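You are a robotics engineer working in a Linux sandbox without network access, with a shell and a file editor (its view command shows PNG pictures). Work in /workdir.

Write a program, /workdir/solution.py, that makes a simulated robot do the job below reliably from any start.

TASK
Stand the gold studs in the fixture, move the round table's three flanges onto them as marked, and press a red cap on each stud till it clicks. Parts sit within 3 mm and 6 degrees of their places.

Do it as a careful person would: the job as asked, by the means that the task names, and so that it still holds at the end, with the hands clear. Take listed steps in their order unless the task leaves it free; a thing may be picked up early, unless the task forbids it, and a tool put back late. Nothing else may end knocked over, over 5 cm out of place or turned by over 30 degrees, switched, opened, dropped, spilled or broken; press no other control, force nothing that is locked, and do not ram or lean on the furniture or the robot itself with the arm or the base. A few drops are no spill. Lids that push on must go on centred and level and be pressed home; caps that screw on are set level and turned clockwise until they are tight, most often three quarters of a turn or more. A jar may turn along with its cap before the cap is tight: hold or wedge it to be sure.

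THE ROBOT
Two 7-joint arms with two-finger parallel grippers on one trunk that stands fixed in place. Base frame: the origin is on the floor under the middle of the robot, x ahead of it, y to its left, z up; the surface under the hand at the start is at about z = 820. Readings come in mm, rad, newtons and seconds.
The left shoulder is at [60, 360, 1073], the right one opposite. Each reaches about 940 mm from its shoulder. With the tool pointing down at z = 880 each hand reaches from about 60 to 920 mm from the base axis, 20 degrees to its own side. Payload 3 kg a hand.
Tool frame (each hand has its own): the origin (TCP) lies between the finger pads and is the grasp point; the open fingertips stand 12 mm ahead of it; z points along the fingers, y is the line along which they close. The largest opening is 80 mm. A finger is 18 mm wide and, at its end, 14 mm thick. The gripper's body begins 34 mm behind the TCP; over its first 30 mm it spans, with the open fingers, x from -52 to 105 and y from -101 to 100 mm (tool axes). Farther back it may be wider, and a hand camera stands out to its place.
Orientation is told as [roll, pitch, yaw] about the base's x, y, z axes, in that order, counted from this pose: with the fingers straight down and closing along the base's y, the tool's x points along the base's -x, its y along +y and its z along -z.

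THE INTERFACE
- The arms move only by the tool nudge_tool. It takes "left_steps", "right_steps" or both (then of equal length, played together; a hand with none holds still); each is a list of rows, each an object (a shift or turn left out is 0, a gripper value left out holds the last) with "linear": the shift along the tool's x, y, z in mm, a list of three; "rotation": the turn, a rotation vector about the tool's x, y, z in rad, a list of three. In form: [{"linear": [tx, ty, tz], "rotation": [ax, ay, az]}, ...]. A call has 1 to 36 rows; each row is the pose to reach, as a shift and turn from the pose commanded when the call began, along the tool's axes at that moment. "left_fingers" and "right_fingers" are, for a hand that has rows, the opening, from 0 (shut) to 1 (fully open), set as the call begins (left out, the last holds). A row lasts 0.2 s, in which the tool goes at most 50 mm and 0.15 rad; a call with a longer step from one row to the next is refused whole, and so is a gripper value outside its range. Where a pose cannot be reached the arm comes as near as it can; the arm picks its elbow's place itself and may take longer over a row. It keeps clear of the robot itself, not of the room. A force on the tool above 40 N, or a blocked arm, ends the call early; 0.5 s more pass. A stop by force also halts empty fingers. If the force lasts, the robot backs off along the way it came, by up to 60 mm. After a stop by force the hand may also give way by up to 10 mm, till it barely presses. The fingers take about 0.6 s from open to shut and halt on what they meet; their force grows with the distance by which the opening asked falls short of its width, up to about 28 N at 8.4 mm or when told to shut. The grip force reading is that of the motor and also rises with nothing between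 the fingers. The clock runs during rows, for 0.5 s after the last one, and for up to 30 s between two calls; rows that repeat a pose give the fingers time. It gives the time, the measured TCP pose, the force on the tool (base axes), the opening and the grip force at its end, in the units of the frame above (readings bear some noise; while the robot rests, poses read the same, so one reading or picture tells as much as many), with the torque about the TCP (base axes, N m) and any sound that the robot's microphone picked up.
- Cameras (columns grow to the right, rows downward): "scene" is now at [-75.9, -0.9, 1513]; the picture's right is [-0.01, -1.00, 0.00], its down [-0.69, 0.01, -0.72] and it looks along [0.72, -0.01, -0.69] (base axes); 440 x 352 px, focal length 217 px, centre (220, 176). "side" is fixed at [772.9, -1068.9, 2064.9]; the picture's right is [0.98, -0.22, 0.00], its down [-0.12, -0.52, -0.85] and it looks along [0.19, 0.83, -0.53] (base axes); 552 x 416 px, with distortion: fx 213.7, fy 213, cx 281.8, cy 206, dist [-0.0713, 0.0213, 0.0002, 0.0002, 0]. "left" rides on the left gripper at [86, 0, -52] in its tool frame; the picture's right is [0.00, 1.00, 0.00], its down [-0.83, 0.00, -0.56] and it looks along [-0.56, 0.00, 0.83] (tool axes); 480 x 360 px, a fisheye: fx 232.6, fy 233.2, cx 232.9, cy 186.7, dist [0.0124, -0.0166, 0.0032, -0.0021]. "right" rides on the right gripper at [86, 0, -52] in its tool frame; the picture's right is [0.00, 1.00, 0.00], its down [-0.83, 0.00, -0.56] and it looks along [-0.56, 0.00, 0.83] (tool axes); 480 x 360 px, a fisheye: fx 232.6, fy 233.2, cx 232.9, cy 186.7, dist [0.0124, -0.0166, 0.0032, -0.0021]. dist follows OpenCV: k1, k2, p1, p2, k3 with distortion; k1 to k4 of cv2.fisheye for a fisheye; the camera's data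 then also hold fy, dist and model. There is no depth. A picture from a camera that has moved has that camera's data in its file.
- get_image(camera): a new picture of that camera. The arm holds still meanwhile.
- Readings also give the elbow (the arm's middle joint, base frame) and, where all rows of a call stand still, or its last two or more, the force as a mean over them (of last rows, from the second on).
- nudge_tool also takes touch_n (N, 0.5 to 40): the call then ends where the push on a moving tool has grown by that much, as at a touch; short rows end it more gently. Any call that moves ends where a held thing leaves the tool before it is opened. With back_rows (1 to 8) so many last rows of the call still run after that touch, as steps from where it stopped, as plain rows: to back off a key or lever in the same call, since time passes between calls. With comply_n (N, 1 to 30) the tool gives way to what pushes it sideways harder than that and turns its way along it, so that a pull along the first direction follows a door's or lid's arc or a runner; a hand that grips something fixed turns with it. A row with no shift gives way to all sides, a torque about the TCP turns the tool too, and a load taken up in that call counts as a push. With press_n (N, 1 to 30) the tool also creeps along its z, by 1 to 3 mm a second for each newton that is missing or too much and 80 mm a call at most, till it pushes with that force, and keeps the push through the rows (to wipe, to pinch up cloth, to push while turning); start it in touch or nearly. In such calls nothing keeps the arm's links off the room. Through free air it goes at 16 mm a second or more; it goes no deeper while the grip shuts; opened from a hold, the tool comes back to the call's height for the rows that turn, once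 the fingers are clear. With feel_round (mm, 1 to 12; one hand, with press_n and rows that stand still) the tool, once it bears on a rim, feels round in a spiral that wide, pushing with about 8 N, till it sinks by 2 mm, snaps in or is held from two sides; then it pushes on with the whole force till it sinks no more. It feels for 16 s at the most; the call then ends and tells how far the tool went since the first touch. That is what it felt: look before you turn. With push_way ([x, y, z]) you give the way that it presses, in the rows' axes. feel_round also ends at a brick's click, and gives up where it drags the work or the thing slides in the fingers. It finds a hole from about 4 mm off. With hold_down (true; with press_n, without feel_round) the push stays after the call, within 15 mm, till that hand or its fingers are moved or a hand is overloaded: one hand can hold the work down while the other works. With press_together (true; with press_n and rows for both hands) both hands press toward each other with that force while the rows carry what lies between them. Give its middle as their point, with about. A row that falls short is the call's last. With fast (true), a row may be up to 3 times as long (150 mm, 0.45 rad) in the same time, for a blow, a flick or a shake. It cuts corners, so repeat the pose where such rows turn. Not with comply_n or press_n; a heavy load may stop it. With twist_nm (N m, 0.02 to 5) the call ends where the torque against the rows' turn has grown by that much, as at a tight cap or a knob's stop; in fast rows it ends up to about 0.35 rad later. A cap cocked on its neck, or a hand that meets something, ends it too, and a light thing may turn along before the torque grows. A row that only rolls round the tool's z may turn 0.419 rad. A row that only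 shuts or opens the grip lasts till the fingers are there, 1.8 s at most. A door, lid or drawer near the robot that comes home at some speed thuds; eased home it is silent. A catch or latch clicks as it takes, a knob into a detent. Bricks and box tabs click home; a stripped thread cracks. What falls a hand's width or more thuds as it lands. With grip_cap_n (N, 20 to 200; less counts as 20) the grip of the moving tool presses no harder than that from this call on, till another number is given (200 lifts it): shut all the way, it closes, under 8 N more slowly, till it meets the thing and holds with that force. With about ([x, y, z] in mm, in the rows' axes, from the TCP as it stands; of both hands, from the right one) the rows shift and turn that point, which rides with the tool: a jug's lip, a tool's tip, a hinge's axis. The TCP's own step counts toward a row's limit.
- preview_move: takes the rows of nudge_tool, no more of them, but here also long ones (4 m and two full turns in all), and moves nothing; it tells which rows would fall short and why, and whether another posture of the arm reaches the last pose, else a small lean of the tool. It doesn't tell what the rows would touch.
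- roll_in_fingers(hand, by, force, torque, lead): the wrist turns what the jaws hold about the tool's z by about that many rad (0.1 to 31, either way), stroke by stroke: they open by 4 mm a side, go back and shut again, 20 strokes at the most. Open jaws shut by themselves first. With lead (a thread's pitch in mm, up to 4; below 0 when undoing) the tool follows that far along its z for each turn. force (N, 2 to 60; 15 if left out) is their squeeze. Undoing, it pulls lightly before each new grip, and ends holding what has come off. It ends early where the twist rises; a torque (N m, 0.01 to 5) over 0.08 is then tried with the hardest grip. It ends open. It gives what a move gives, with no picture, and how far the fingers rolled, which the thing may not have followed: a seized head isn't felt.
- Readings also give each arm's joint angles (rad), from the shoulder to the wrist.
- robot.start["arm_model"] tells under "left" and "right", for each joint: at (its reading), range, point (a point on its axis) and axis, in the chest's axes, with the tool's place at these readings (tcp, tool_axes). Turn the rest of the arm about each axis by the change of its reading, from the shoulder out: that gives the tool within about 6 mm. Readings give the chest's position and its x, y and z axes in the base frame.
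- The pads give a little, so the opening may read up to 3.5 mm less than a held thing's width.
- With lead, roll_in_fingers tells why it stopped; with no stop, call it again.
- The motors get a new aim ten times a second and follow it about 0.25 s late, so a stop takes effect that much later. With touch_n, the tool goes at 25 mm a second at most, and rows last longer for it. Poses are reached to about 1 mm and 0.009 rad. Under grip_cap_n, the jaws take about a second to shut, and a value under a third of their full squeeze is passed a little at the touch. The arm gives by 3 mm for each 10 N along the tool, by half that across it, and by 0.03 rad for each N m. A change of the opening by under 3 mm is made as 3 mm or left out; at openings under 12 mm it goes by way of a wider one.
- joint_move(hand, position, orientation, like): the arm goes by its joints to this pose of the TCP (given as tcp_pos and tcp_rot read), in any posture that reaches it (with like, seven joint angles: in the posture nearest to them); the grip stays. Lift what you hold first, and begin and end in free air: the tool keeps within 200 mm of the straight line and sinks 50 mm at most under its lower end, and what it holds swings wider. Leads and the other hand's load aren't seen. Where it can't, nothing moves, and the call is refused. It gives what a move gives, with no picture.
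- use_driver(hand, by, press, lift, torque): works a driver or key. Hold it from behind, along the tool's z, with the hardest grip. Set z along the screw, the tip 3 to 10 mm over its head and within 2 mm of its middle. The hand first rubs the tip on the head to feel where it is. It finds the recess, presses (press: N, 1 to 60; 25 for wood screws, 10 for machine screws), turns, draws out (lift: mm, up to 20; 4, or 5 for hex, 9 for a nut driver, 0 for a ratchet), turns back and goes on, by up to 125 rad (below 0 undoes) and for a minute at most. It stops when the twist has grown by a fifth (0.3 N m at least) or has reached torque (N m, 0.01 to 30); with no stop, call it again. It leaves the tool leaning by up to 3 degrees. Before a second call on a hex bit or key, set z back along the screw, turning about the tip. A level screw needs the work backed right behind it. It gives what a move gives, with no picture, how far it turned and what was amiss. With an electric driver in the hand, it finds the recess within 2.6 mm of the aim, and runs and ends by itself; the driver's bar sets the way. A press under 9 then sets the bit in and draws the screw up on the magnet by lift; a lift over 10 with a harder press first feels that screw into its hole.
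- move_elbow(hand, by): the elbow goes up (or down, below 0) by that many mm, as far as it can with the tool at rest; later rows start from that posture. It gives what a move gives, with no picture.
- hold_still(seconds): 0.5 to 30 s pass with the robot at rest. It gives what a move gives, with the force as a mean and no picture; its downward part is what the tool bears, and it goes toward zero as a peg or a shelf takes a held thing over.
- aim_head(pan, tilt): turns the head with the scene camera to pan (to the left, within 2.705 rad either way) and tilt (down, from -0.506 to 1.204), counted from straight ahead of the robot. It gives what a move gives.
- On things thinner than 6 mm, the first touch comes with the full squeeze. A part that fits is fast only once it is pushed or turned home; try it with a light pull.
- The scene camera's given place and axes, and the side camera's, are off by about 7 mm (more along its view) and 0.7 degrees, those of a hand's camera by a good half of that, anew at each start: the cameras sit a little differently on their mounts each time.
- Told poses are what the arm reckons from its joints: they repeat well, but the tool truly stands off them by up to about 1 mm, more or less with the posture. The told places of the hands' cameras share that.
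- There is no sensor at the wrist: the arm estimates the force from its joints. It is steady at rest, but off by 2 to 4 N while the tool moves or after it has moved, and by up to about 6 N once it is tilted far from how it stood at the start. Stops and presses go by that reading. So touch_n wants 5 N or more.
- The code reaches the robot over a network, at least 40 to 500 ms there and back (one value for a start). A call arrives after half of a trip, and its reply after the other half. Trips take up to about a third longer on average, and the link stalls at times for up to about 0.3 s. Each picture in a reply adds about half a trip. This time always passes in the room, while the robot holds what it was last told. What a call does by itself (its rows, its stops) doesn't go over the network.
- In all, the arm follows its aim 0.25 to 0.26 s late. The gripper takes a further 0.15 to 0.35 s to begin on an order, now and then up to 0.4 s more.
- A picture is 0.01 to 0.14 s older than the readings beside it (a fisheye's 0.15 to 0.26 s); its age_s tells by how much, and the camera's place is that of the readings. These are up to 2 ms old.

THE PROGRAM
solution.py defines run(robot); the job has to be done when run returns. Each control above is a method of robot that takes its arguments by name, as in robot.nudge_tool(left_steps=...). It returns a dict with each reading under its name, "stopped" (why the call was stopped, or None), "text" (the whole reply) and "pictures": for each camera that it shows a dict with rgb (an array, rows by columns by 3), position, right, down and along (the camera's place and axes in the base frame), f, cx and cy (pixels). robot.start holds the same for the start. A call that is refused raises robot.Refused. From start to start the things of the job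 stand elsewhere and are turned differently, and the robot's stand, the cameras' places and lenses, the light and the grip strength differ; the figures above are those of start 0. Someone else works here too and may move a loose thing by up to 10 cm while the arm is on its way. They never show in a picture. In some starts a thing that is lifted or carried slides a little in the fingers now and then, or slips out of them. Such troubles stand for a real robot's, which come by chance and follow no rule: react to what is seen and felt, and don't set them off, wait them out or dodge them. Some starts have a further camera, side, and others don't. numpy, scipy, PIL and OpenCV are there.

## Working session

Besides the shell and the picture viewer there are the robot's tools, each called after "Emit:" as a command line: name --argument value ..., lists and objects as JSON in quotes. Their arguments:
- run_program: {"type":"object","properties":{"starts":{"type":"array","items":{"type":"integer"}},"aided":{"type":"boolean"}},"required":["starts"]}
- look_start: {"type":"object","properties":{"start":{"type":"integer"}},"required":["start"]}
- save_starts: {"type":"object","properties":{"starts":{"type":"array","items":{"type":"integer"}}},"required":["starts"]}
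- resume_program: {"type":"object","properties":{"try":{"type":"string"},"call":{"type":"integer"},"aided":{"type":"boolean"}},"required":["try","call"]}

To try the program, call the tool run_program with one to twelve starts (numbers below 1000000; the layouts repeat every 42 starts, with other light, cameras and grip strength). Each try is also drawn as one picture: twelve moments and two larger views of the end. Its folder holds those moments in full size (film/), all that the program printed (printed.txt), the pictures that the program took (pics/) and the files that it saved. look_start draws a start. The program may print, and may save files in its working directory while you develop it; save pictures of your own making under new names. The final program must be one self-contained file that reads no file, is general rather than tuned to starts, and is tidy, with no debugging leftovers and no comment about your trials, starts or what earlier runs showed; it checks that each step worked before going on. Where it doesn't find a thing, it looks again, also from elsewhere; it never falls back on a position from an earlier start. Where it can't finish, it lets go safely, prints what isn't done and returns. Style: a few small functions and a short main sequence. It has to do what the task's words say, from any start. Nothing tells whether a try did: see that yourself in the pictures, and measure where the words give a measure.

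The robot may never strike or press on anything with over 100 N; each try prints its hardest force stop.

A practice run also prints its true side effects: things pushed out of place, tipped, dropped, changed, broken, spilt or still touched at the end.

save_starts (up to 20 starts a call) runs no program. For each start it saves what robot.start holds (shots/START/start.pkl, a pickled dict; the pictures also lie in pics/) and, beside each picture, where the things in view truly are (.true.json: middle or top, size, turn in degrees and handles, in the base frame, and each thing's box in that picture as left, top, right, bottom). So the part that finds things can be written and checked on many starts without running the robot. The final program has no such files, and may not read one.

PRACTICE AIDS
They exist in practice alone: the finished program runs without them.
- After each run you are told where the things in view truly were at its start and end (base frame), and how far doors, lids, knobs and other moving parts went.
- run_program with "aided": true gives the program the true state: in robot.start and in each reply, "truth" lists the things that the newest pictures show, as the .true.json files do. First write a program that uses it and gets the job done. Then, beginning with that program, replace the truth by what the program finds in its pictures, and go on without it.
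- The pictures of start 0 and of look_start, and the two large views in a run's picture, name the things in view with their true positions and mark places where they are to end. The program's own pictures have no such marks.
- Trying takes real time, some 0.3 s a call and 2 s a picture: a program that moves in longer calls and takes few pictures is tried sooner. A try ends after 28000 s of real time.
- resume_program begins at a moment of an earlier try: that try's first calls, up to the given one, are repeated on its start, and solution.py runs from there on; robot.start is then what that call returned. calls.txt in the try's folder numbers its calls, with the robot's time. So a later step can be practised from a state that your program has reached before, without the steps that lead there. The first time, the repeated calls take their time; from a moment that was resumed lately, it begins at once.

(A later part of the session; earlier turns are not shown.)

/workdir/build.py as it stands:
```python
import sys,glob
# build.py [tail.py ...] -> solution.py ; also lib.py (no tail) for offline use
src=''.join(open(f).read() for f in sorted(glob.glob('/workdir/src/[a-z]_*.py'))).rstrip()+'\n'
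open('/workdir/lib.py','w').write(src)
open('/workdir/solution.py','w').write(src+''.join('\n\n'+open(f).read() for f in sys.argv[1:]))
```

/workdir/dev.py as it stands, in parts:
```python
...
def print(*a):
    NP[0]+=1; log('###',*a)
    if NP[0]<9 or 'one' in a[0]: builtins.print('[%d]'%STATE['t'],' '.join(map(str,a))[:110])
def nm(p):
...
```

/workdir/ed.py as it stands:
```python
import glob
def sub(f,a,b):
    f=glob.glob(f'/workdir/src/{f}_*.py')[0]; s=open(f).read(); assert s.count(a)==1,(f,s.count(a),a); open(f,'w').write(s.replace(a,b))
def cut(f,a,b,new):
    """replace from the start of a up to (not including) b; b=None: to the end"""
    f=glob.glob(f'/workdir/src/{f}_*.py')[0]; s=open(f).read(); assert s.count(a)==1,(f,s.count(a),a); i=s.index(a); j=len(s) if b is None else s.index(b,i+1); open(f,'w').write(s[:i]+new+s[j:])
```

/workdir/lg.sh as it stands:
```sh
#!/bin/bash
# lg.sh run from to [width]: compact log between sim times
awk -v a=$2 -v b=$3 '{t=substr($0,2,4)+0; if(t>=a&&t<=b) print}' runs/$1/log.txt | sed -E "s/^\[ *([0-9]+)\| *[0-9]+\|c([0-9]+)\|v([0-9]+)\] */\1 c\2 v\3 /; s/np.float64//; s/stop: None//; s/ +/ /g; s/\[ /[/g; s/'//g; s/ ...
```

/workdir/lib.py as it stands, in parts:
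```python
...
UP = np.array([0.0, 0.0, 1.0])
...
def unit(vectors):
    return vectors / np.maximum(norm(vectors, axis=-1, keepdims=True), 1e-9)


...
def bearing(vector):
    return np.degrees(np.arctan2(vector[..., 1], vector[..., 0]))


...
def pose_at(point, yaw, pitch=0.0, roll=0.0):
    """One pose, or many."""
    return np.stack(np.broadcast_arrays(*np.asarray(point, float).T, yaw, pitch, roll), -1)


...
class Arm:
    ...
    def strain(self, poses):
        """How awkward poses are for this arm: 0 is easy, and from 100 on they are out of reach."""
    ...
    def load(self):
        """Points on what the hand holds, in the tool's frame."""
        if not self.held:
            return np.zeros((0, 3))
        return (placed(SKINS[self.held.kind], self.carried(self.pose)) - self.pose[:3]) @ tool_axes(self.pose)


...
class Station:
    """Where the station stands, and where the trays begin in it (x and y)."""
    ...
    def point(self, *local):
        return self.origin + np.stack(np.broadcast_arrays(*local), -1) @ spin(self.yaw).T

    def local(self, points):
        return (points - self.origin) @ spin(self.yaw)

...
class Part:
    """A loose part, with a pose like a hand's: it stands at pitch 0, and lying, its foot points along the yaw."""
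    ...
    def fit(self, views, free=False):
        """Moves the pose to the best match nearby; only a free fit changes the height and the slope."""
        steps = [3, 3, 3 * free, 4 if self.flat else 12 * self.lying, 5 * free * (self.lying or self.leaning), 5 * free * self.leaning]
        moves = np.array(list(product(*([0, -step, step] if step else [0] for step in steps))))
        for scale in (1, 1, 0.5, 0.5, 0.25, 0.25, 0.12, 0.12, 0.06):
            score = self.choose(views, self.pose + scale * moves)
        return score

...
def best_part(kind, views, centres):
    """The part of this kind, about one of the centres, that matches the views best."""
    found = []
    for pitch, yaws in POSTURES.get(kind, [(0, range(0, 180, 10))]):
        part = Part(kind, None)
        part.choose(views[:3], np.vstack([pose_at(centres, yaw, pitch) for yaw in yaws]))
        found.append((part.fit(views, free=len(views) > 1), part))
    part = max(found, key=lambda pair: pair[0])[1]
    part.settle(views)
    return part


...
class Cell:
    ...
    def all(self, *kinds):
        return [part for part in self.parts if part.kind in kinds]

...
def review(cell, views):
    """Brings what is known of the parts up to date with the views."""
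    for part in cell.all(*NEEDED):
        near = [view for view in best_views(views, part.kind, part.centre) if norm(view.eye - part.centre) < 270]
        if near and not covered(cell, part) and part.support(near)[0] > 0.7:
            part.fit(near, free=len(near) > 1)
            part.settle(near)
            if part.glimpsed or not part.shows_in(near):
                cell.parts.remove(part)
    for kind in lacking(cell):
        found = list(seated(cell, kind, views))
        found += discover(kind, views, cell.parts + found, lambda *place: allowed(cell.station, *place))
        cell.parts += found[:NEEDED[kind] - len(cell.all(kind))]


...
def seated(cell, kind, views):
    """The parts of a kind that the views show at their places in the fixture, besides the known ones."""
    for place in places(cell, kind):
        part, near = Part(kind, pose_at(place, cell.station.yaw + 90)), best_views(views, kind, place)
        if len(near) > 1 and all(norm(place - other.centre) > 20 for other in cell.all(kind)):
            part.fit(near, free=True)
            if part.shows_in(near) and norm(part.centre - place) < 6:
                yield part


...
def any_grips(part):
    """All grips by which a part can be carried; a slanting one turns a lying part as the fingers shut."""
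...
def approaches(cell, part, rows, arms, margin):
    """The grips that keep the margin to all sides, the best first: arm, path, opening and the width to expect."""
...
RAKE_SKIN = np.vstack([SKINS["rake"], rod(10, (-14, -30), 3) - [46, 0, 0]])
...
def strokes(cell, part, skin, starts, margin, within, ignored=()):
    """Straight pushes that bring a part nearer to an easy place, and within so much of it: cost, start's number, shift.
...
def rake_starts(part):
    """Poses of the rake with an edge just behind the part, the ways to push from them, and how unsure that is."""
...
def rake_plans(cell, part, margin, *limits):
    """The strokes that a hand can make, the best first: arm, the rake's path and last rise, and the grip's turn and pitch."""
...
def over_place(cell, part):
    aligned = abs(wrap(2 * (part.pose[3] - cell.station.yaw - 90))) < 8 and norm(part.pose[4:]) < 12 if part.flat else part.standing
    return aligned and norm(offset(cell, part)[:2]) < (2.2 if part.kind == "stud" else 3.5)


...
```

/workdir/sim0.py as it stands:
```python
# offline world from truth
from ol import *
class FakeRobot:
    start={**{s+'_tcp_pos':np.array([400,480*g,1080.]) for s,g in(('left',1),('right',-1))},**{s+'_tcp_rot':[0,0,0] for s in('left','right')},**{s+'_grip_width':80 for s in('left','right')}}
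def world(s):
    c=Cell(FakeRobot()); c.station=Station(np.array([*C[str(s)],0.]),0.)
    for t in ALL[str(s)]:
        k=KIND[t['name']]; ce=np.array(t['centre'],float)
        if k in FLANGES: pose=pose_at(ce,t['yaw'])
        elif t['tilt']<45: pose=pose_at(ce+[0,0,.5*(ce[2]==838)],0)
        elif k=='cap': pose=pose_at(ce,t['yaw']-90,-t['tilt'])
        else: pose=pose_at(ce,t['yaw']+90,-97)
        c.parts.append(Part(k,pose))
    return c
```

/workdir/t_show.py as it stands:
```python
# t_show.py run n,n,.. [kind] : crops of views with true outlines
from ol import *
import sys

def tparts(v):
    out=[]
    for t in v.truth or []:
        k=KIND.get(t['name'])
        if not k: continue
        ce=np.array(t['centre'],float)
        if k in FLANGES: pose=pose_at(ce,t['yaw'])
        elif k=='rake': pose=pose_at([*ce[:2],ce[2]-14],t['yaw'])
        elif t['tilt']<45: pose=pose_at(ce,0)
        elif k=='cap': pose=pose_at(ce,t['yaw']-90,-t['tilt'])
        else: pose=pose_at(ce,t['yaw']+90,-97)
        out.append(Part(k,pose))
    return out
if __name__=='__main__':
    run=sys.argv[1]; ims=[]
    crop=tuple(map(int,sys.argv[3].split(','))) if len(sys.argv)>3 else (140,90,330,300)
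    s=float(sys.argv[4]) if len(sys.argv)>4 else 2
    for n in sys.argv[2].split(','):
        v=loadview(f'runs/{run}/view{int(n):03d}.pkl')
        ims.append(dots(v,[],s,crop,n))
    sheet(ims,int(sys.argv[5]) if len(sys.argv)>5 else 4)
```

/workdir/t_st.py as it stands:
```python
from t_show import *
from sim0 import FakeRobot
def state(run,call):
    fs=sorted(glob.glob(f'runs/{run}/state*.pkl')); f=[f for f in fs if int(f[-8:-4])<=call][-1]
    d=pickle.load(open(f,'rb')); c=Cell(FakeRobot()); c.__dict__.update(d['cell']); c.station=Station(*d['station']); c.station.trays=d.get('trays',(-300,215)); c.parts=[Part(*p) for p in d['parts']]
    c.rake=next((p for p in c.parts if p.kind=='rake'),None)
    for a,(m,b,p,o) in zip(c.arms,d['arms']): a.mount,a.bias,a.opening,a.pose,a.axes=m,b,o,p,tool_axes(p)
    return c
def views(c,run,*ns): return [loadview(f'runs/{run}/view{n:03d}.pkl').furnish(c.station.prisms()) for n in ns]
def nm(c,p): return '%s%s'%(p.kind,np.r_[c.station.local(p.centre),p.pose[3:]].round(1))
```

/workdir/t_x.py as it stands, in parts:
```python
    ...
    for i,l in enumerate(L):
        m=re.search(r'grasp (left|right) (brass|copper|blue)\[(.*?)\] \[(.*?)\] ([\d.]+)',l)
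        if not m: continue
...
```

```bash
cd /workdir; sed -i 's/grasp (left/grasp +(left/' t_x.py; python t_x.py | cut -c1-150 | awk 'NF<4 || !/ ok$/'; ./lg.sh 035_start170 1225 1237 200; ./lg.sh 035_start170 1275 1286 200; ./lg.sh 035_start187 1048 1060 200
```

```text
30.0 033_start159 left brass [   0.  -128.2  891.6] 889.3 [-0.4  0.3] 14.4 17.0 a brass has slipped out +7s
33.0 033_start136 left copper [  4.  117.8 894. ] 892.3 [-0.5  1.4] 14.8 17.0 a copper has slipped out +7s
38.0 035_start191 left copper [ -0.  127.4 891.5] 889.2 [0.5 1. ] 14.6 17.0 a copper has slipped out +8s
38.0 035_start191 left copper [  5.6 128.1 891.5] 889.2 [0.2 4.9] 0.0 17.0 the fingers missed a copper +9s
38.0 035_start191 left copper [  1.9 131.7 891.5] 889.2 [-0.6  0. ] 14.8 17.0 a copper has slipped out +8s
38.0 035_start191 left copper [6.000e-01 1.316e+02 8.915e+02] 889.2 [-0.4  4. ] 0.0 17.0 the fingers missed a copper +9s
38.0 035_start191 left copper [  2.3 125.2 891.5] 889.2 [0.4 3.7] 0.0 17.0 the fingers missed a copper +9s
38.0 035_start191 left copper [  3.8 129.7 891.5] 889.2 [-1.   3.8] 0.0 17.0 the fingers missed a copper +9s
38.0 035_start191 left copper [  4.2 129.2 891.5] 889.2 [0.2 3.7] 0.0 17.0 the fingers missed a copper +9s
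38.0 035_start191 left copper [  5.  126.7 891.5] 889.2 [0.2 3.8] 0.0 17.0 the fingers missed a copper +9s
45.0 035_start186 left brass [  64.2 -110.   891.5] 889.2 [0.6 1.9] 15.4 20.0 a brass has slipped out +11s
53.0 032_start114 left brass [ -12.1 -100.   891.5] 889.2 [0.6 1.2] 15.5 22.0 a brass has slipped out +9s
53.0 033_start137 left brass [  51.4 -129.7  891.9] 889.6 [0.4 0.7] 15.5 18.0 a brass has slipped out +13s
0.0 51 14
6.0 16 4
12.0 24 16
17.0 3 1
22.0 4 1
24.0 12 7
30.0 1 1
33.0 4 1
38.0 9 8
45.0 9 1
53.0 11 2
1227 c752 v109 nudge l {f: (0.31)} @ [29.9 125.9 991.6] F [-0.6 0.3 -2.9] w 23.9 
1229 c755 v110 confirm copper[29.7 152.8 892.4 9.8 0. ] sup 1.00 0.70 err [-2.6 -0.5 1.4] tyaw -172.0 tilt 0
1229 c755 v110 grasp left copper[29.7 152.8 892.4 9.8 0. ] [842.4 501.3 904.8 -6. -12. 0. ] 17.0 
1232 c756 v110 nudge l {touch_n: 7} @ [27.7 126.3 904.5] F [-1.3 1. -2.5] w 23.9 
1234 c757 v110 nudge l {f: 0.0} @ [28.2 126.2 905. ] F [1.1 0.4 -2.3] w 14.8 
1235 c758 v110 nudge l {} @ [27.8 125.9 928.3] F [-0.3 0.3 -3.8] w 0.0 stop: stopped in row 3 (left hand): the held thing left the tool; the comman 
1235 c758 v110 SHORT left at [842.5 501.6 928.3 -6.1 -12. 0. ] goal [844.2 502.2 946.8 -6.2 -12. 0. ] rows 4 from [843.2 502. 915.5 -6.1 -12.1 0. ] joints [-2.79, -1.08, 2.21, 1.17, 0.97, 1.1, -0.69] 
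1236 c759 v110 ### Setback: a copper has slipped out
1236 c759 v110 recover 
1276 c796 v118 nudge l {f: (0.4)} @ [18.1 178.6 992.4] F [-2. -0.1 -2.7] w 32.1 
1278 c799 v119 confirm copper[30.7 155.2 891.5 14.7 0. ] sup 1.00 0.77 err [-1.6 -0.1 0.5] tyaw -165.0 tilt 0
1278 c799 v119 grasp left copper[30.7 155.2 891.5 14.7 0. ] [832.2 554.9 905.1 29.2 -12. 0. ] 17.0 
1282 c800 v119 nudge l {touch_n: 7} @ [17.5 179.7 904.8] F [-0.8 0.4 -3.3] w 32.1 
1283 c801 v119 nudge l {f: 0.0} @ [18.7 178.8 904.9] F [1.4 -0.8 -3.7] w 14.8 
1284 c802 v119 nudge l {} @ [16.9 180.3 933.2] F [-1.2 -0.2 -3.9] w 0.0 stop: stopped in row 3 (left hand): the held thing left the tool; the comman 
1284 c802 v119 SHORT left at [831.6 556. 933.2 29.3 -11.9 0. ] goal [832.3 555.2 946.7 29.2 -11.7 0. ] rows 4 from [833.1 554.7 915.4 29.3 -11.9 0. ] joints [-2.78, -1.16, 2.07, 1.16, 1.0, 1.12, -0.11
1285 c803 v119 ### Setback: a copper has slipped out
1285 c803 v119 recover 
1048 c630 v90 nudge l {f: (0.4)} @ [-72.2 38.5 992.6] F [-0.8 -1. 0.5] w 31.8 
1051 c633 v91 confirm blue[-98.3 43.6 891.8 77.4 0. ] sup 1.00 0.72 err [-0.1 0.2 0.8] tyaw 78.0 tilt 0
1051 c633 v91 grasp left blue[-98.3 43.6 891.8 77.4 0. ] [693.6 362.3 905.4 -100.8 -12. 0. ] 17.0 
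1054 c634 v91 nudge l {touch_n: 7} @ [-70.8 37.7 905.2] F [-0.9 0.7 3.6] w 31.8 
1055 c635 v91 nudge l {f: 0.0} @ [-70.7 37.9 905.4] F [-0.6 1. 3.7] w 15.3 
1056 c636 v91 set_aside left 
1058 c638 v91 nudge l {} @ [-189.7 20.7 948.5] F [1.9 -0.3 -1.2] w 0.0 stop: stopped in row 4 (left hand): the held thing left the tool; the comman 
1058 c638 v91 SHORT left at [575.5 345.4 948.5 -96. -11.8 0. ] goal [363.6 660.4 878.2 -90. -12. 0. ] rows 19 from [654.7 356.7 947.5 -99.2 -12. 0. ] joints [-2.04, -0.22, 2.0, 2.28, 0.54, 0.87, -2.08
1058 c638 v91 ### Setback: a blue has slipped out
1058 c638 v91 recover 
1060 c640 v91 look_round [547.6 348.8 840. ] 
```

```bash
cd /workdir; cat >> t_x.py <<'E'
print('=====')
from collections import defaultdict
D=defaultdict(list)
for r in rows: D[r[1]].append(r)
for k,rs in D.items():
    print(k[:3],k[9:],' '.join('%s%d/%.1f%s'%(r[3][:2],r[0],r[5]-888,'' if r[-1]=='ok' else ('M' if 'missed' in r[-1] else 'S'+r[-1].split('+')[-1][:-1] if 'slipped' in r[-1] else '?')) for r in rs))
E
python t_x.py | sed -n '/=====/,$p'
```

```text
=====
032 101 bl0/4.3S9 br0/5.0 co12/3.0M co6/3.0M co22/1.8
032 105 bl0/4.3 br24/1.2S7 br24/1.4 co12/1.8
032 114 bl0/1.0 co45/1.2 br53/1.2S9 br33/1.2
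032 125 bl0/4.6 br45/1.2 co53/1.2
032 96/ co0/1.2S8 co6/1.6 br6/4.3 bl6/1.7
032 99/ co22/1.7 bl0/1.5 br53/3.7
033 126 bl0/1.5S9
033 127 co0/4.3S12 bl0/4.3S9 bl0/4.5 br0/4.3S11
033 131 bl0/4.3S9 bl6/4.3S10 br12/4.3S11 co24/1.8S6 co24/1.8S13
033 136 bl0/1.3S10 co33/4.3S7 co17/4.3S9 co6/4.3S12
033 137 br53/1.6S13 br24/4.5S7 bl0/3.0S9 bl12/1.5S11
033 139 bl0/1.4S10
033 148 bl0/4.3S10 br6/2.4S13
033 151 bl0/1.2 co0/4.3 br0/1.5
033 154 bl0/1.2 br6/3.5 co0/4.3?
033 155 br0/4.3 co0/4.9 bl12/3.2S8 bl12/3.0S8 bl6/4.1
033 158 br12/3.1 bl0/4.3 co6/3.4
033 159 br30/1.3S7 bl0/1.8 br24/1.4 co22/1.8S14
034 180 co0/1.5 br6/4.9 bl0/4.3
034 183 co24/1.5S6 co24/1.8 bl0/1.3 br53/3.7
034 184 bl0/1.2 br6/1.6 co12/1.2
034 185 bl0/4.3S11 br0/4.4 co12/3.0S7 co12/3.0
034 189 bl0/4.3S9 br24/1.2S6 br24/1.1 co12/1.8
034 192 br12/4.3 co6/3.0 bl0/4.3
034 198 bl0/0.9 co45/0.9 br53/1.2
034 199 bl0/4.3 co22/1.8 br45/1.2
034 206 br45/1.5 bl0/1.6 co53/2.0
034 208 bl0/1.2 br12/1.2 co6/4.3
034 209 bl0/4.3 br45/1.4 co53/1.2
035 170 co12/2.7S7 co12/3.0S7 co12/3.0M co12/3.0M co12/1.8S7 co12/3.0S6 co12/3.0S7 co12/3.0S6 co12/3.0S9
035 171 co0/1.8 br17/3.0 bl0/1.8
035 172 br53/1.5 co33/3.0 bl0/4.4
035 174 br6/1.0 bl0/1.0 co0/1.1
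035 176 bl0/4.3 co0/1.2 br12/3.0
035 177 bl0/4.1 br45/4.3 co53/1.7
035 186 br45/1.2S11 bl0/1.2 co53/1.2
035 187 bl12/3.3S7
035 188 br24/1.2 co6/3.0 bl0/1.5
035 191 bl0/4.5 co38/1.2S8 co38/1.2M co38/1.2S8 co38/1.2M co38/1.2M co38/1.2M co38/1.2M co38/1.2M co38/1.2 br45/4.3
035 194 br24/1.2S7 br17/0.9 bl0/1.3 co33/4.3
```

```bash
cd /workdir; ./lg.sh 035_start175 700 1130 330 | grep -E "rake_out|sweep|find_again|review|###|shove|tidy stud" | sed -E 's/(brass|copper|blue|cap|rake)\[[^]]*\]? ?//g; s/stud\[-[34][^]]*\] //g' | awk '!s[substr($0,index($0,$4))]++' | cut -c1-230 | head -60; grep -h "stud" runs/035_start175/printed.txt | head
```

```text
700 c451 v67 review 2 lacking [] stud[-212.9 -460. 844.7 0. 0. ] stud[-95.2 -99.1 838.5 0. 0. ] 
700 c451 v67 tidy stud[-95.2 -99.1 838.5 0. 0. ] 2.4 
700 c451 v67 tidy stud[-95.2 -99.1 838.5 0. 0. ] 1.4 
700 c451 v67 shove stud[-95.2 -99.1 838.5 0. 0. ] 20 
700 c451 v67 rake_out stud[-95.2 -99.1 838.5 0. 0. ] 5 22 
716 c462 v68 sweep right [-285.6 -40.3 862.5 184. 45. 0. ] [-190.6 -40.2 862.5 184. 45. 0. ] [-190.6 -40.2 855.5 184. 45. 0. ] [-176.6 -119. 855.5 184. 45. 0. ] rise 0.0 grip [13.2 23.6 43.6 -30.8 -45. 0. ]
743 c477 v69 find_again stud[-95.2 -99.1 838.5 0. 0. ] [716.2 214.4 834.5 334. 0. 0. ] [730.1 135.6 834.5 334. 0. 0. ] 
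756 c487 v71 review 2 lacking [stud] stud[-212.9 -460. 844.7 0. 0. ] 
763 c495 v73 review 2 lacking [] stud[-212.9 -460. 844.7 0. 0. ] stud[-86.8 -107.2 838.5 0. 0. ]
771 c503 v75 review 2 lacking [] stud[-212.9 -460. 844.7 0. 0. ] stud[-431. -59. 838.5 179.7 0. 
771 c503 v75 tidy stud[-87.3 -107.3 838.5 0. 0. ] 2.4 
771 c503 v75 tidy stud[-87.3 -107.3 838.5 0. 0. ] 1.4 
771 c503 v75 shove stud[-87.3 -107.3 838.5 0. 0. ] 20 
771 c503 v75 rake_out stud[-87.3 -107.3 838.5 0. 0. ] 5 22 
771 c503 v75 rake_out stud[-87.3 -107.3 838.5 0. 0. ] 2 22 
771 c503 v75 tidy stud[-87.3 -107.3 838.5 0. 0. ] 0.3 
771 c503 v75 rake_out stud[-87.3 -107.3 838.5 0. 0. ] 5 999 
793 c514 v76 sweep left [-284.6 -112.9 862.5 60. 0. 0. ] [-189.6 -112.8 862.5 60. 0. 0. ] [-189.6 -112.8 855.5 60. 0. 0. ] [-173.1 -157.9 855.5 60. 0. 0. ] rise 0.0 grip [-31.8 -32.8 21.2 135.4 0.3 0. ]
818 c529 v77 find_again stud[-87.3 -107.3 838.5 0. 0. ] [720.2 173.9 834.5 375. 0. 0. ] [736.6 128.8 834.5 375. 0. 0. ] 
826 c537 v79 review 2 lacking [] stud[-68.7 -123.9 838.5 0. 0. 
833 c545 v81 review 2 lacking [] stud[-212.9 -460. 844.7 0. 0. ] 
833 c545 v81 tidy stud[-68.3 -123.4 838.5 0. 0. ] 2.4 
833 c545 v81 tidy stud[-68.3 -123.4 838.5 0. 0. ] 1.4 
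833 c545 v81 shove stud[-68.3 -123.4 838.5 0. 0. ] 20 
833 c545 v81 rake_out stud[-68.3 -123.4 838.5 0. 0. ] 5 22 
833 c545 v81 rake_out stud[-68.3 -123.4 838.5 0. 0. ] 2 22 
833 c545 v81 tidy stud[-68.3 -123.4 838.5 0. 0. ] 0.3 
833 c545 v81 rake_out stud[-68.3 -123.4 838.5 0. 0. ] 5 999 
866 c561 v83 sweep left [-259.9 -154.4 862.5 41. 0. 0. ] [-170.7 -121.8 862.5 41. 0. 0. ] [-170.7 -121.8 855.5 41. 0. 0. ] [-139.8 -158.5 855.5 41. 0. 0. ] rise 0.0 grip [-39.9 -21.9 21. 150.8 -0.1 0. ]
891 c576 v84 find_again stud[-68.3 -123.4 838.5 0. 0. ] [739.8 161.8 834.5 371. 0. 0. ] [770.7 125.1 834.5 371. 0. 0. ] 
904 c586 v86 review 2 lacking [] stud[-212.9 -460. 844.7 0. 0. ] stud[-41.8 -157.2 838.5 0. 0. ]
904 c586 v86 tidy 2.4 
904 c586 v86 tidy 1.4 
904 c586 v86 shove 20 
904 c586 v86 rake_out 5 22 
904 c586 v86 rake_out 2 22 
904 c586 v86 tidy 0.3 
904 c586 v86 rake_out 5 999 
959 c600 v87 sweep left [-256.2 -153.5 862.5 -129. 18. 0. ] [-126.2 -153.3 862.5 -129. 18. 0. ] [-126.2 -153.3 849.5 -129. 18. 0. ] [-104.7 -171.3 849.5 -129. 18. 0. ] rise 0.0 grip [31.3 22.8 31.7 150.2 -17.8 0. ]
986 c615 v88 find_again [782.1 137.9 828.5 381. 0. 0. ] [803.6 119.9 828.5 381. 0. 0. ] 
995 c623 v90 review 2 lacking [] stud[-212.9 -460. 844.7 0. 0. ] stud[-22.5 -173.7 838.5 0. 0. ]
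995 c623 v90 tidy stud[-22.5 -173.7 838.5 0. 0. ] 2.4 
995 c623 v90 tidy stud[-22.5 -173.7 838.5 0. 0. ] 1.4 
995 c623 v90 shove stud[-22.5 -173.7 838.5 0. 0. ] 20 
995 c623 v90 rake_out stud[-22.5 -173.7 838.5 0. 0. ] 5 22 
995 c623 v90 rake_out stud[-22.5 -173.7 838.5 0. 0. ] 2 22 
995 c623 v90 tidy stud[-22.5 -173.7 838.5 0. 0. ] 0.3 
995 c623 v90 rake_out stud[-22.5 -173.7 838.5 0. 0. ] 5 999 
995 c623 v90 rake_out stud[-22.5 -173.7 838.5 0. 0. ] 2 999 
995 c623 v90 shove stud[-22.5 -173.7 838.5 0. 0. ] 999 
995 c623 v90 rake_out stud[-22.5 -173.7 838.5 0. 0. ] 2 999 [stud[-22.5 -173.7 838.5 0. 0. ]] 
995 c623 v90 tidy stud[-22.5 -173.7 838.5 0. 0. ] -2.2 
995 c623 v90 ### Setback: a stud is out of reach
1040 c635 v92 review 2 lacking [] stud[-212.9 -460. 844.7 0. 0. ] stud[-22.8 -173.5 838.5 0. 0. ]
1040 c635 v92 tidy stud[-22.8 -173.5 838.5 0. 0. ] 2.4 
1040 c635 v92 tidy stud[-22.8 -173.5 838.5 0. 0. ] 1.4 
1040 c635 v92 shove stud[-22.8 -173.5 838.5 0. 0. ] 20 
1040 c635 v92 rake_out stud[-22.8 -173.5 838.5 0. 0. ] 5 22 
1040 c635 v92 rake_out stud[-22.8 -173.5 838.5 0. 0. ] 2 22 
1040 c635 v92 tidy stud[-22.8 -173.5 838.5 0. 0. ] 0.3 
[995] Setback: a stud is out of reach
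[1039] Setback: a stud is out of reach
[1091] Setback: a stud is out of reach
[1143] Setback: a stud is out of reach
[1195] Setback: a stud is out of reach
[1468] Not done: 1 brass flange not in place, 1 copper flange not in place, 1 blue flange not in place, 6 stud not in
```

```bash
cd /workdir; python - <<'E'
from ed import *
sub('e','''        """Moves the pose to the best match nearby; only a free fit changes the height and the slope."""
''','''        """Moves the pose to the best match nearby; only a free fit, to views from two sides, changes height and slope."""
        sights = unit(self.centre - [view.eye for view in views])
        free = free and (sights @ sights.T).min() < 0.95
''')
sub('e','part.fit(views, free=len(views) > 1), part','part.fit(views, free=True), part')
sub('g','part.fit(near, free=len(near) > 1)','part.fit(near, free=True)')
sub('k','(2.2 if part.kind == "stud" else 3.5)','{"stud": 2.2, "cap": 9}.get(part.kind, 3.5)')
E
cat gs.sh t_rk2.py | head -60; cat > t_x.py <<'E'
from t_st import *
import time
for call in (451,623):
    c=state('035_start175',call)
    p=min(c.all('stud'),key=lambda p:norm(c.station.local(p.centre)[:2])); print(nm(c,p))
    starts=rake_starts(p)
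    for margin in (5,2):
        S=strokes(c,p,RAKE_SKIN,starts,margin,999)
        print('margin',margin,len(S))
        for cost,k,sh in S[:6]: print('   %.0f'%cost,c.station.local(starts[0][k][:3]).round(),starts[0][k][3]%360,'doubt',starts[2][k],sh.round())
        t=time.time()
        for arm,path,rise,turn,pitch in islice(rake_plans(c,p,margin,999),5):
            k=np.argmin(norm(starts[0]-path[-2],axis=1))
            print('  plan',arm.side,c.station.local(path[-2,:3]).round(),path[-2,3]%360,(path[-1]-path[-2])[:2].round(),'doubt',starts[2][k],turn,pitch,'%.0fs'%(time.time()-t))
E
python build.py dev.py; python t_x.py
```

```text
#!/bin/bash
(timeout 560 python t_grasp.py ${1:-0} > /tmp/g0.txt 2>&1 &) ; timeout 560 python t_grasp.py ${2:-1} > /tmp/g1.txt 2>&1; while pgrep -f t_grasp.py >/dev/null; do sleep 3; done; cat /tmp/g0.txt /tmp/g1.txt | sort -n | awk 'NF>2' | sed -E 's/ [0-9]+s ;/;/g; s/->[a-zA-Z]*/>/g; s/ p[0-9]+//g' | cut -c1-330
from t_show import *
import sys, lib
runs=['024_start20','024_start41','024_start8']
D=[]
for run in runs:
    cx=np.array(C[str(start_of(run)%42)] if isinstance(C,dict) else C[start_of(run)%42])
    S=Station(np.r_[cx[:2],0],0)
    for f in sorted(glob.glob(f'runs/{run}/view*.pkl')):
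        v=loadview(f)
        rk=[p for p in tparts(v) if p.kind=='rake']
        if not rk or norm(rk[0].centre-v.eye)>260 or rk[0].centre[2]>826: continue
        v.furnish(S.prisms())
        if rk[0].support([v])[0]>=0.4: D.append((run,v,rk[0].pose))
base=Part.contrast
def mk(w):
    def contrast(self,view,poses):
        points = flat_outlines(self.kind, poses, view.eye)
        inside, outside = np.split(view.sample('steel', points), 2, 1)
        a,b=np.split(view.sample('light', points), 2, 1)
        return inside-outside+np.minimum(w*abs(a-b)/(a+b+0.1),0.5)
    return contrast
for w in (0,2,4,8):
    Part.contrast=mk(w); rng=np.random.default_rng(0); pos=[];neg=[];err=[];low=[]
    for run,v,pose in D:
        p=Part('rake',pose+[*rng.normal(0,1.5,2),0,rng.normal(0,2),0]); p.fit([v]); pos.append(p.support([v])[1]); err.append([norm((p.pose-pose)[:2]),abs(p.pose-pose)[3]])
        low.append((round(pos[-1],2),v.name[9:-4]))
        for k in range(3):
            q=Part('rake',pose+[*(rng.uniform(25,100)*heading(rng.uniform(0,360)))[:2],0,rng.uniform(0,180),0])
            if q.support([v])[0]>0.4: q.fit([v]); neg.append(q.support([v])[1])
    print(w,'pos',np.percentile(pos,[0,5,10,50]),'neg',np.percentile(neg,[50,90,97,100]),'err',np.percentile(err,[50,90,100],axis=0).T.ravel(),sorted(low)[:3])
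stud[-95.2 -99.1 838.5   0.    0.    0. ]
margin 5 705
   111 [ -44. -142.  834.] 130.0 doubt 40.0 [-98.  36.   0.]
   111 [ -44. -142.  834.] 130.0 doubt 40.0 [-90.  33.   0.]
   115 [ -44. -142.  834.] 130.0 doubt 40.0 [-83.  30.   0.]
   116 [ -39. -135.  834.] 138.0 doubt 46.0 [-96.   0.   0.]
   116 [ -39. -135.  834.] 138.0 doubt 46.0 [-88.   0.   0.]
   117 [-140.  -50.  834.] 322.0 doubt 46.0 [ 14. -79.   0.]
  plan left [-151.  -83.  834.] 5.0 [ 11. -63.] doubt 40.0 45 0 1s
  plan left [-151.  -83.  834.] 5.0 [ 11. -63.] doubt 40.0 -135 0 1s
  plan left [-151.  -83.  834.] 5.0 [ 11. -63.] doubt 40.0 -150 0 1s
  plan left [-151.  -83.  834.] 5.0 [ 11. -63.] doubt 40.0 30 0 1s
  plan left [-151.  -83.  834.] 5.0 [ 11. -63.] doubt 40.0 45 18 1s
margin 2 1282
   95 [-146.  -71.  834.] 353.0 doubt 34.0 [ 14. -79.   0.]
   95 [-149.  -60.  828.] 334.0 doubt 34.0 [ 14. -79.   0.]
   97 [-149.  -60.  828.] 334.0 doubt 34.0 [ 15. -87.   0.]
   100 [-149.  -60.  828.] 334.0 doubt 34.0 [ 13. -71.   0.]
   100 [-146.  -71.  834.] 353.0 doubt 34.0 [ 13. -71.   0.]
   101 [-147.  -73.  834.] 355.0 doubt 40.0 [ -0. -72.   0.]
  plan right [-146.  -71.  834.] 353.0 [ 14. -79.] doubt 34.0 0 53 1s
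  plan right [-149.  -60.  828.] 334.0 [ 13. -71.] doubt 34.0 30 45 1s
  plan left [-147.  -73.  834.] 355.0 [  0. -72.] doubt 40.0 -150 0 2s
  plan left [-147.  -73.  834.] 355.0 [  0. -72.] doubt 40.0 30 0 2s
  plan left [-147.  -73.  834.] 355.0 [  0. -72.] doubt 40.0 45 18 2s
stud[ -22.5 -173.7  838.5    0.     0.     0. ]
margin 5 15745
   13 [  26. -169.  828.] 149.0 doubt 0.0 [-48. -28.   0.]
   13 [  26. -169.  828.] 329.0 doubt 0.0 [-48. -28.   0.]
   18 [  22. -161.  828.] 149.0 doubt 3.0 [-48. -28.   0.]
   18 [  31. -176.  828.] 149.0 doubt 3.0 [-48. -28.   0.]
   18 [  22. -161.  828.] 329.0 doubt 3.0 [-48. -28.   0.]
   18 [  25. -160.  828.] 159.0 doubt 0.0 [-43. -36.   0.]
margin 2 17374
   13 [  26. -169.  828.] 329.0 doubt 0.0 [-48. -28.   0.]
   13 [  26. -169.  828.] 149.0 doubt 0.0 [-48. -28.   0.]
   18 [  22. -161.  828.] 329.0 doubt 3.0 [-48. -28.   0.]
   18 [  22. -161.  828.] 149.0 doubt 3.0 [-48. -28.   0.]
   18 [  31. -176.  828.] 149.0 doubt 3.0 [-48. -28.   0.]
   18 [  25. -160.  828.] 339.0 doubt 0.0 [-43. -36.   0.]
```

```bash
cd /workdir; cat > t_x.py <<'E'
from t_st import *
c=state('035_start175',623); c.parts=[]
import json
C=json.load(open('centres.json')); C=np.array(list(C.values()) if isinstance(C,dict) else C); print(sorted({tuple(x[:2].round(-0).astype(int)) for x in C}))
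for org in ((715,75),(815,225),(865,275),(915,275),(915,375)):
    c.station=Station(np.r_[org,0.],0)
    print(org)
    for x,y in ((-55,-208),(-38,-200),(-20,-200),(0,-200),(20,-198),(-160,140),(-130,160),(-100,178),(-70,190)):
        g=c.station.point(x,y,822.5); h=pose_at(g+15*UP,bearing(g-c.station.origin),17)
        out=[]
        for p in [Part('stud',pose_at(c.station.point(x,y,838.5),0))]+[Part('cap',pose_at(c.station.point(x,y,827),yaw,-90)) for yaw in (0,45,90,135)]:
            c.parts=[p]
            out.append(next((m for m in (2.4,1.4,0.3) if any(approaches(c,p,any_grips(p),c.arms,m))),None))
        print('  ',(x,y),'strain %.0f'%min(a.strain(h) for a in c.arms),out)
E
time python t_x.py
```

```text
[(np.int64(715), np.int64(175)), (np.int64(715), np.int64(275)), (np.int64(765), np.int64(125)), (np.int64(765), np.int64(175)), (np.int64(765), np.int64(225)), (np.int64(765), np.int64(275)), (np.int64(765), np.int64(325)), (np.int64(815), np.int64(75)), (np.int64(815), np.int64(125)), (np.int64(815), np.int64(175)), (np.int64(815), np.int64(275)), (np.int64(815), np.int64(375)), (np.int64(865), np.int64(125)), (np.int64(865), np.int64(175)), (np.int64(865), np.int64(225)), (np.int64(865), np.int64(275)), (np.int64(865), np.int64(325)), (np.int64(915), np.int64(125)), (np.int64(915), np.int64(225)), (np.int64(915), np.int64(275)), (np.int64(915), np.int64(325))]
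(715, 75)
   (-55, -208) strain 94 [2.4, 2.4, 2.4, 2.4, 2.4]
   (-38, -200) strain 96 [2.4, 2.4, 2.4, 2.4, 2.4]
   (-20, -200) strain 79 [2.4, 2.4, 2.4, 2.4, 2.4]
   (0, -200) strain 60 [2.4, 2.4, 2.4, 2.4, 2.4]
   (20, -198) strain 41 [2.4, 2.4, 2.4, 2.4, 2.4]
   (-160, 140) strain 46 [2.4, 2.4, 2.4, 2.4, 2.4]
   (-130, 160) strain 152 [2.4, 2.4, 2.4, 2.4, 2.4]
   (-100, 178) strain 121 [2.4, 2.4, 2.4, 2.4, 2.4]
   (-70, 190) strain 87 [2.4, 0.3, None, 1.4, 0.3]
(815, 225)
   (-55, -208) strain 73 [2.4, 2.4, 2.4, 2.4, 2.4]
   (-38, -200) strain 103 [2.4, 2.4, 2.4, 2.4, 2.4]
   (-20, -200) strain 145 [2.4, 2.4, 2.4, 2.4, 2.4]
   (0, -200) strain 191 [2.4, 0.3, 0.3, 0.3, 0.3]
   (20, -198) strain 236 [None, None, None, None, None]
   (-160, 140) strain 147 [2.4, 2.4, 2.4, 2.4, 2.4]
   (-130, 160) strain 111 [2.4, 2.4, 2.4, 2.4, 2.4]
   (-100, 178) strain 77 [2.4, 2.4, 2.4, 2.4, 2.4]
   (-70, 190) strain 47 [2.4, 0.3, None, 1.4, 0.3]
(865, 275)
   (-55, -208) strain 114 [2.4, 2.4, 2.4, 2.4, 2.4]
   (-38, -200) strain 147 [2.4, 0.3, 1.4, 1.4, 0.3]
   (-20, -200) strain 190 [2.4, None, None, None, None]
   (0, -200) strain 238 [None, None, None, None, None]
   (20, -198) strain 285 [None, None, None, None, None]
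   (-160, 140) strain 134 [2.4, 2.4, 2.4, 2.4, 2.4]
   (-130, 160) strain 100 [2.4, 2.4, 2.4, 2.4, 2.4]
   (-100, 178) strain 66 [2.4, 2.4, 2.4, 2.4, 2.4]
   (-70, 190) strain 37 [2.4, 0.3, None, 1.4, 0.3]
(915, 275)
   (-55, -208) strain 205 [2.4, None, None, None, None]
   (-38, -200) strain 238 [None, None, None, None, None]
   (-20, -200) strain 282 [None, None, None, None, None]
   (0, -200) strain 330 [None, None, None, None, None]
   (20, -198) strain 378 [None, None, None, None, None]
   (-160, 140) strain 137 [2.4, 2.4, 2.4, 2.4, 2.4]
   (-130, 160) strain 102 [2.4, 2.4, 2.4, 2.4, 2.4]
   (-100, 178) strain 69 [2.4, 2.4, 2.4, 2.4, 2.4]
   (-70, 190) strain 88 [2.4, 0.3, None, 1.4, 0.3]
(915, 375)
   (-55, -208) strain 134 [2.4, 2.4, 2.4, 2.4, 2.4]
   (-38, -200) strain 170 [2.4, 0.3, 1.4, 1.4, 0.3]
   (-20, -200) strain 215 [2.4, None, None, None, None]
   (0, -200) strain 265 [None, None, None, None, None]
   (20, -198) strain 314 [None, None, None, None, None]
   (-160, 140) strain 111 [2.4, 2.4, 2.4, 2.4, 2.4]
   (-130, 160) strain 79 [2.4, 2.4, 2.4, 2.4, 2.4]
   (-100, 178) strain 65 [2.4, 2.4, 2.4, 2.4, 2.4]
   (-70, 190) strain 120 [1.4, None, None, None, None]
real	1m10.549s
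user	1m10.599s
sys	0m0.108s
```

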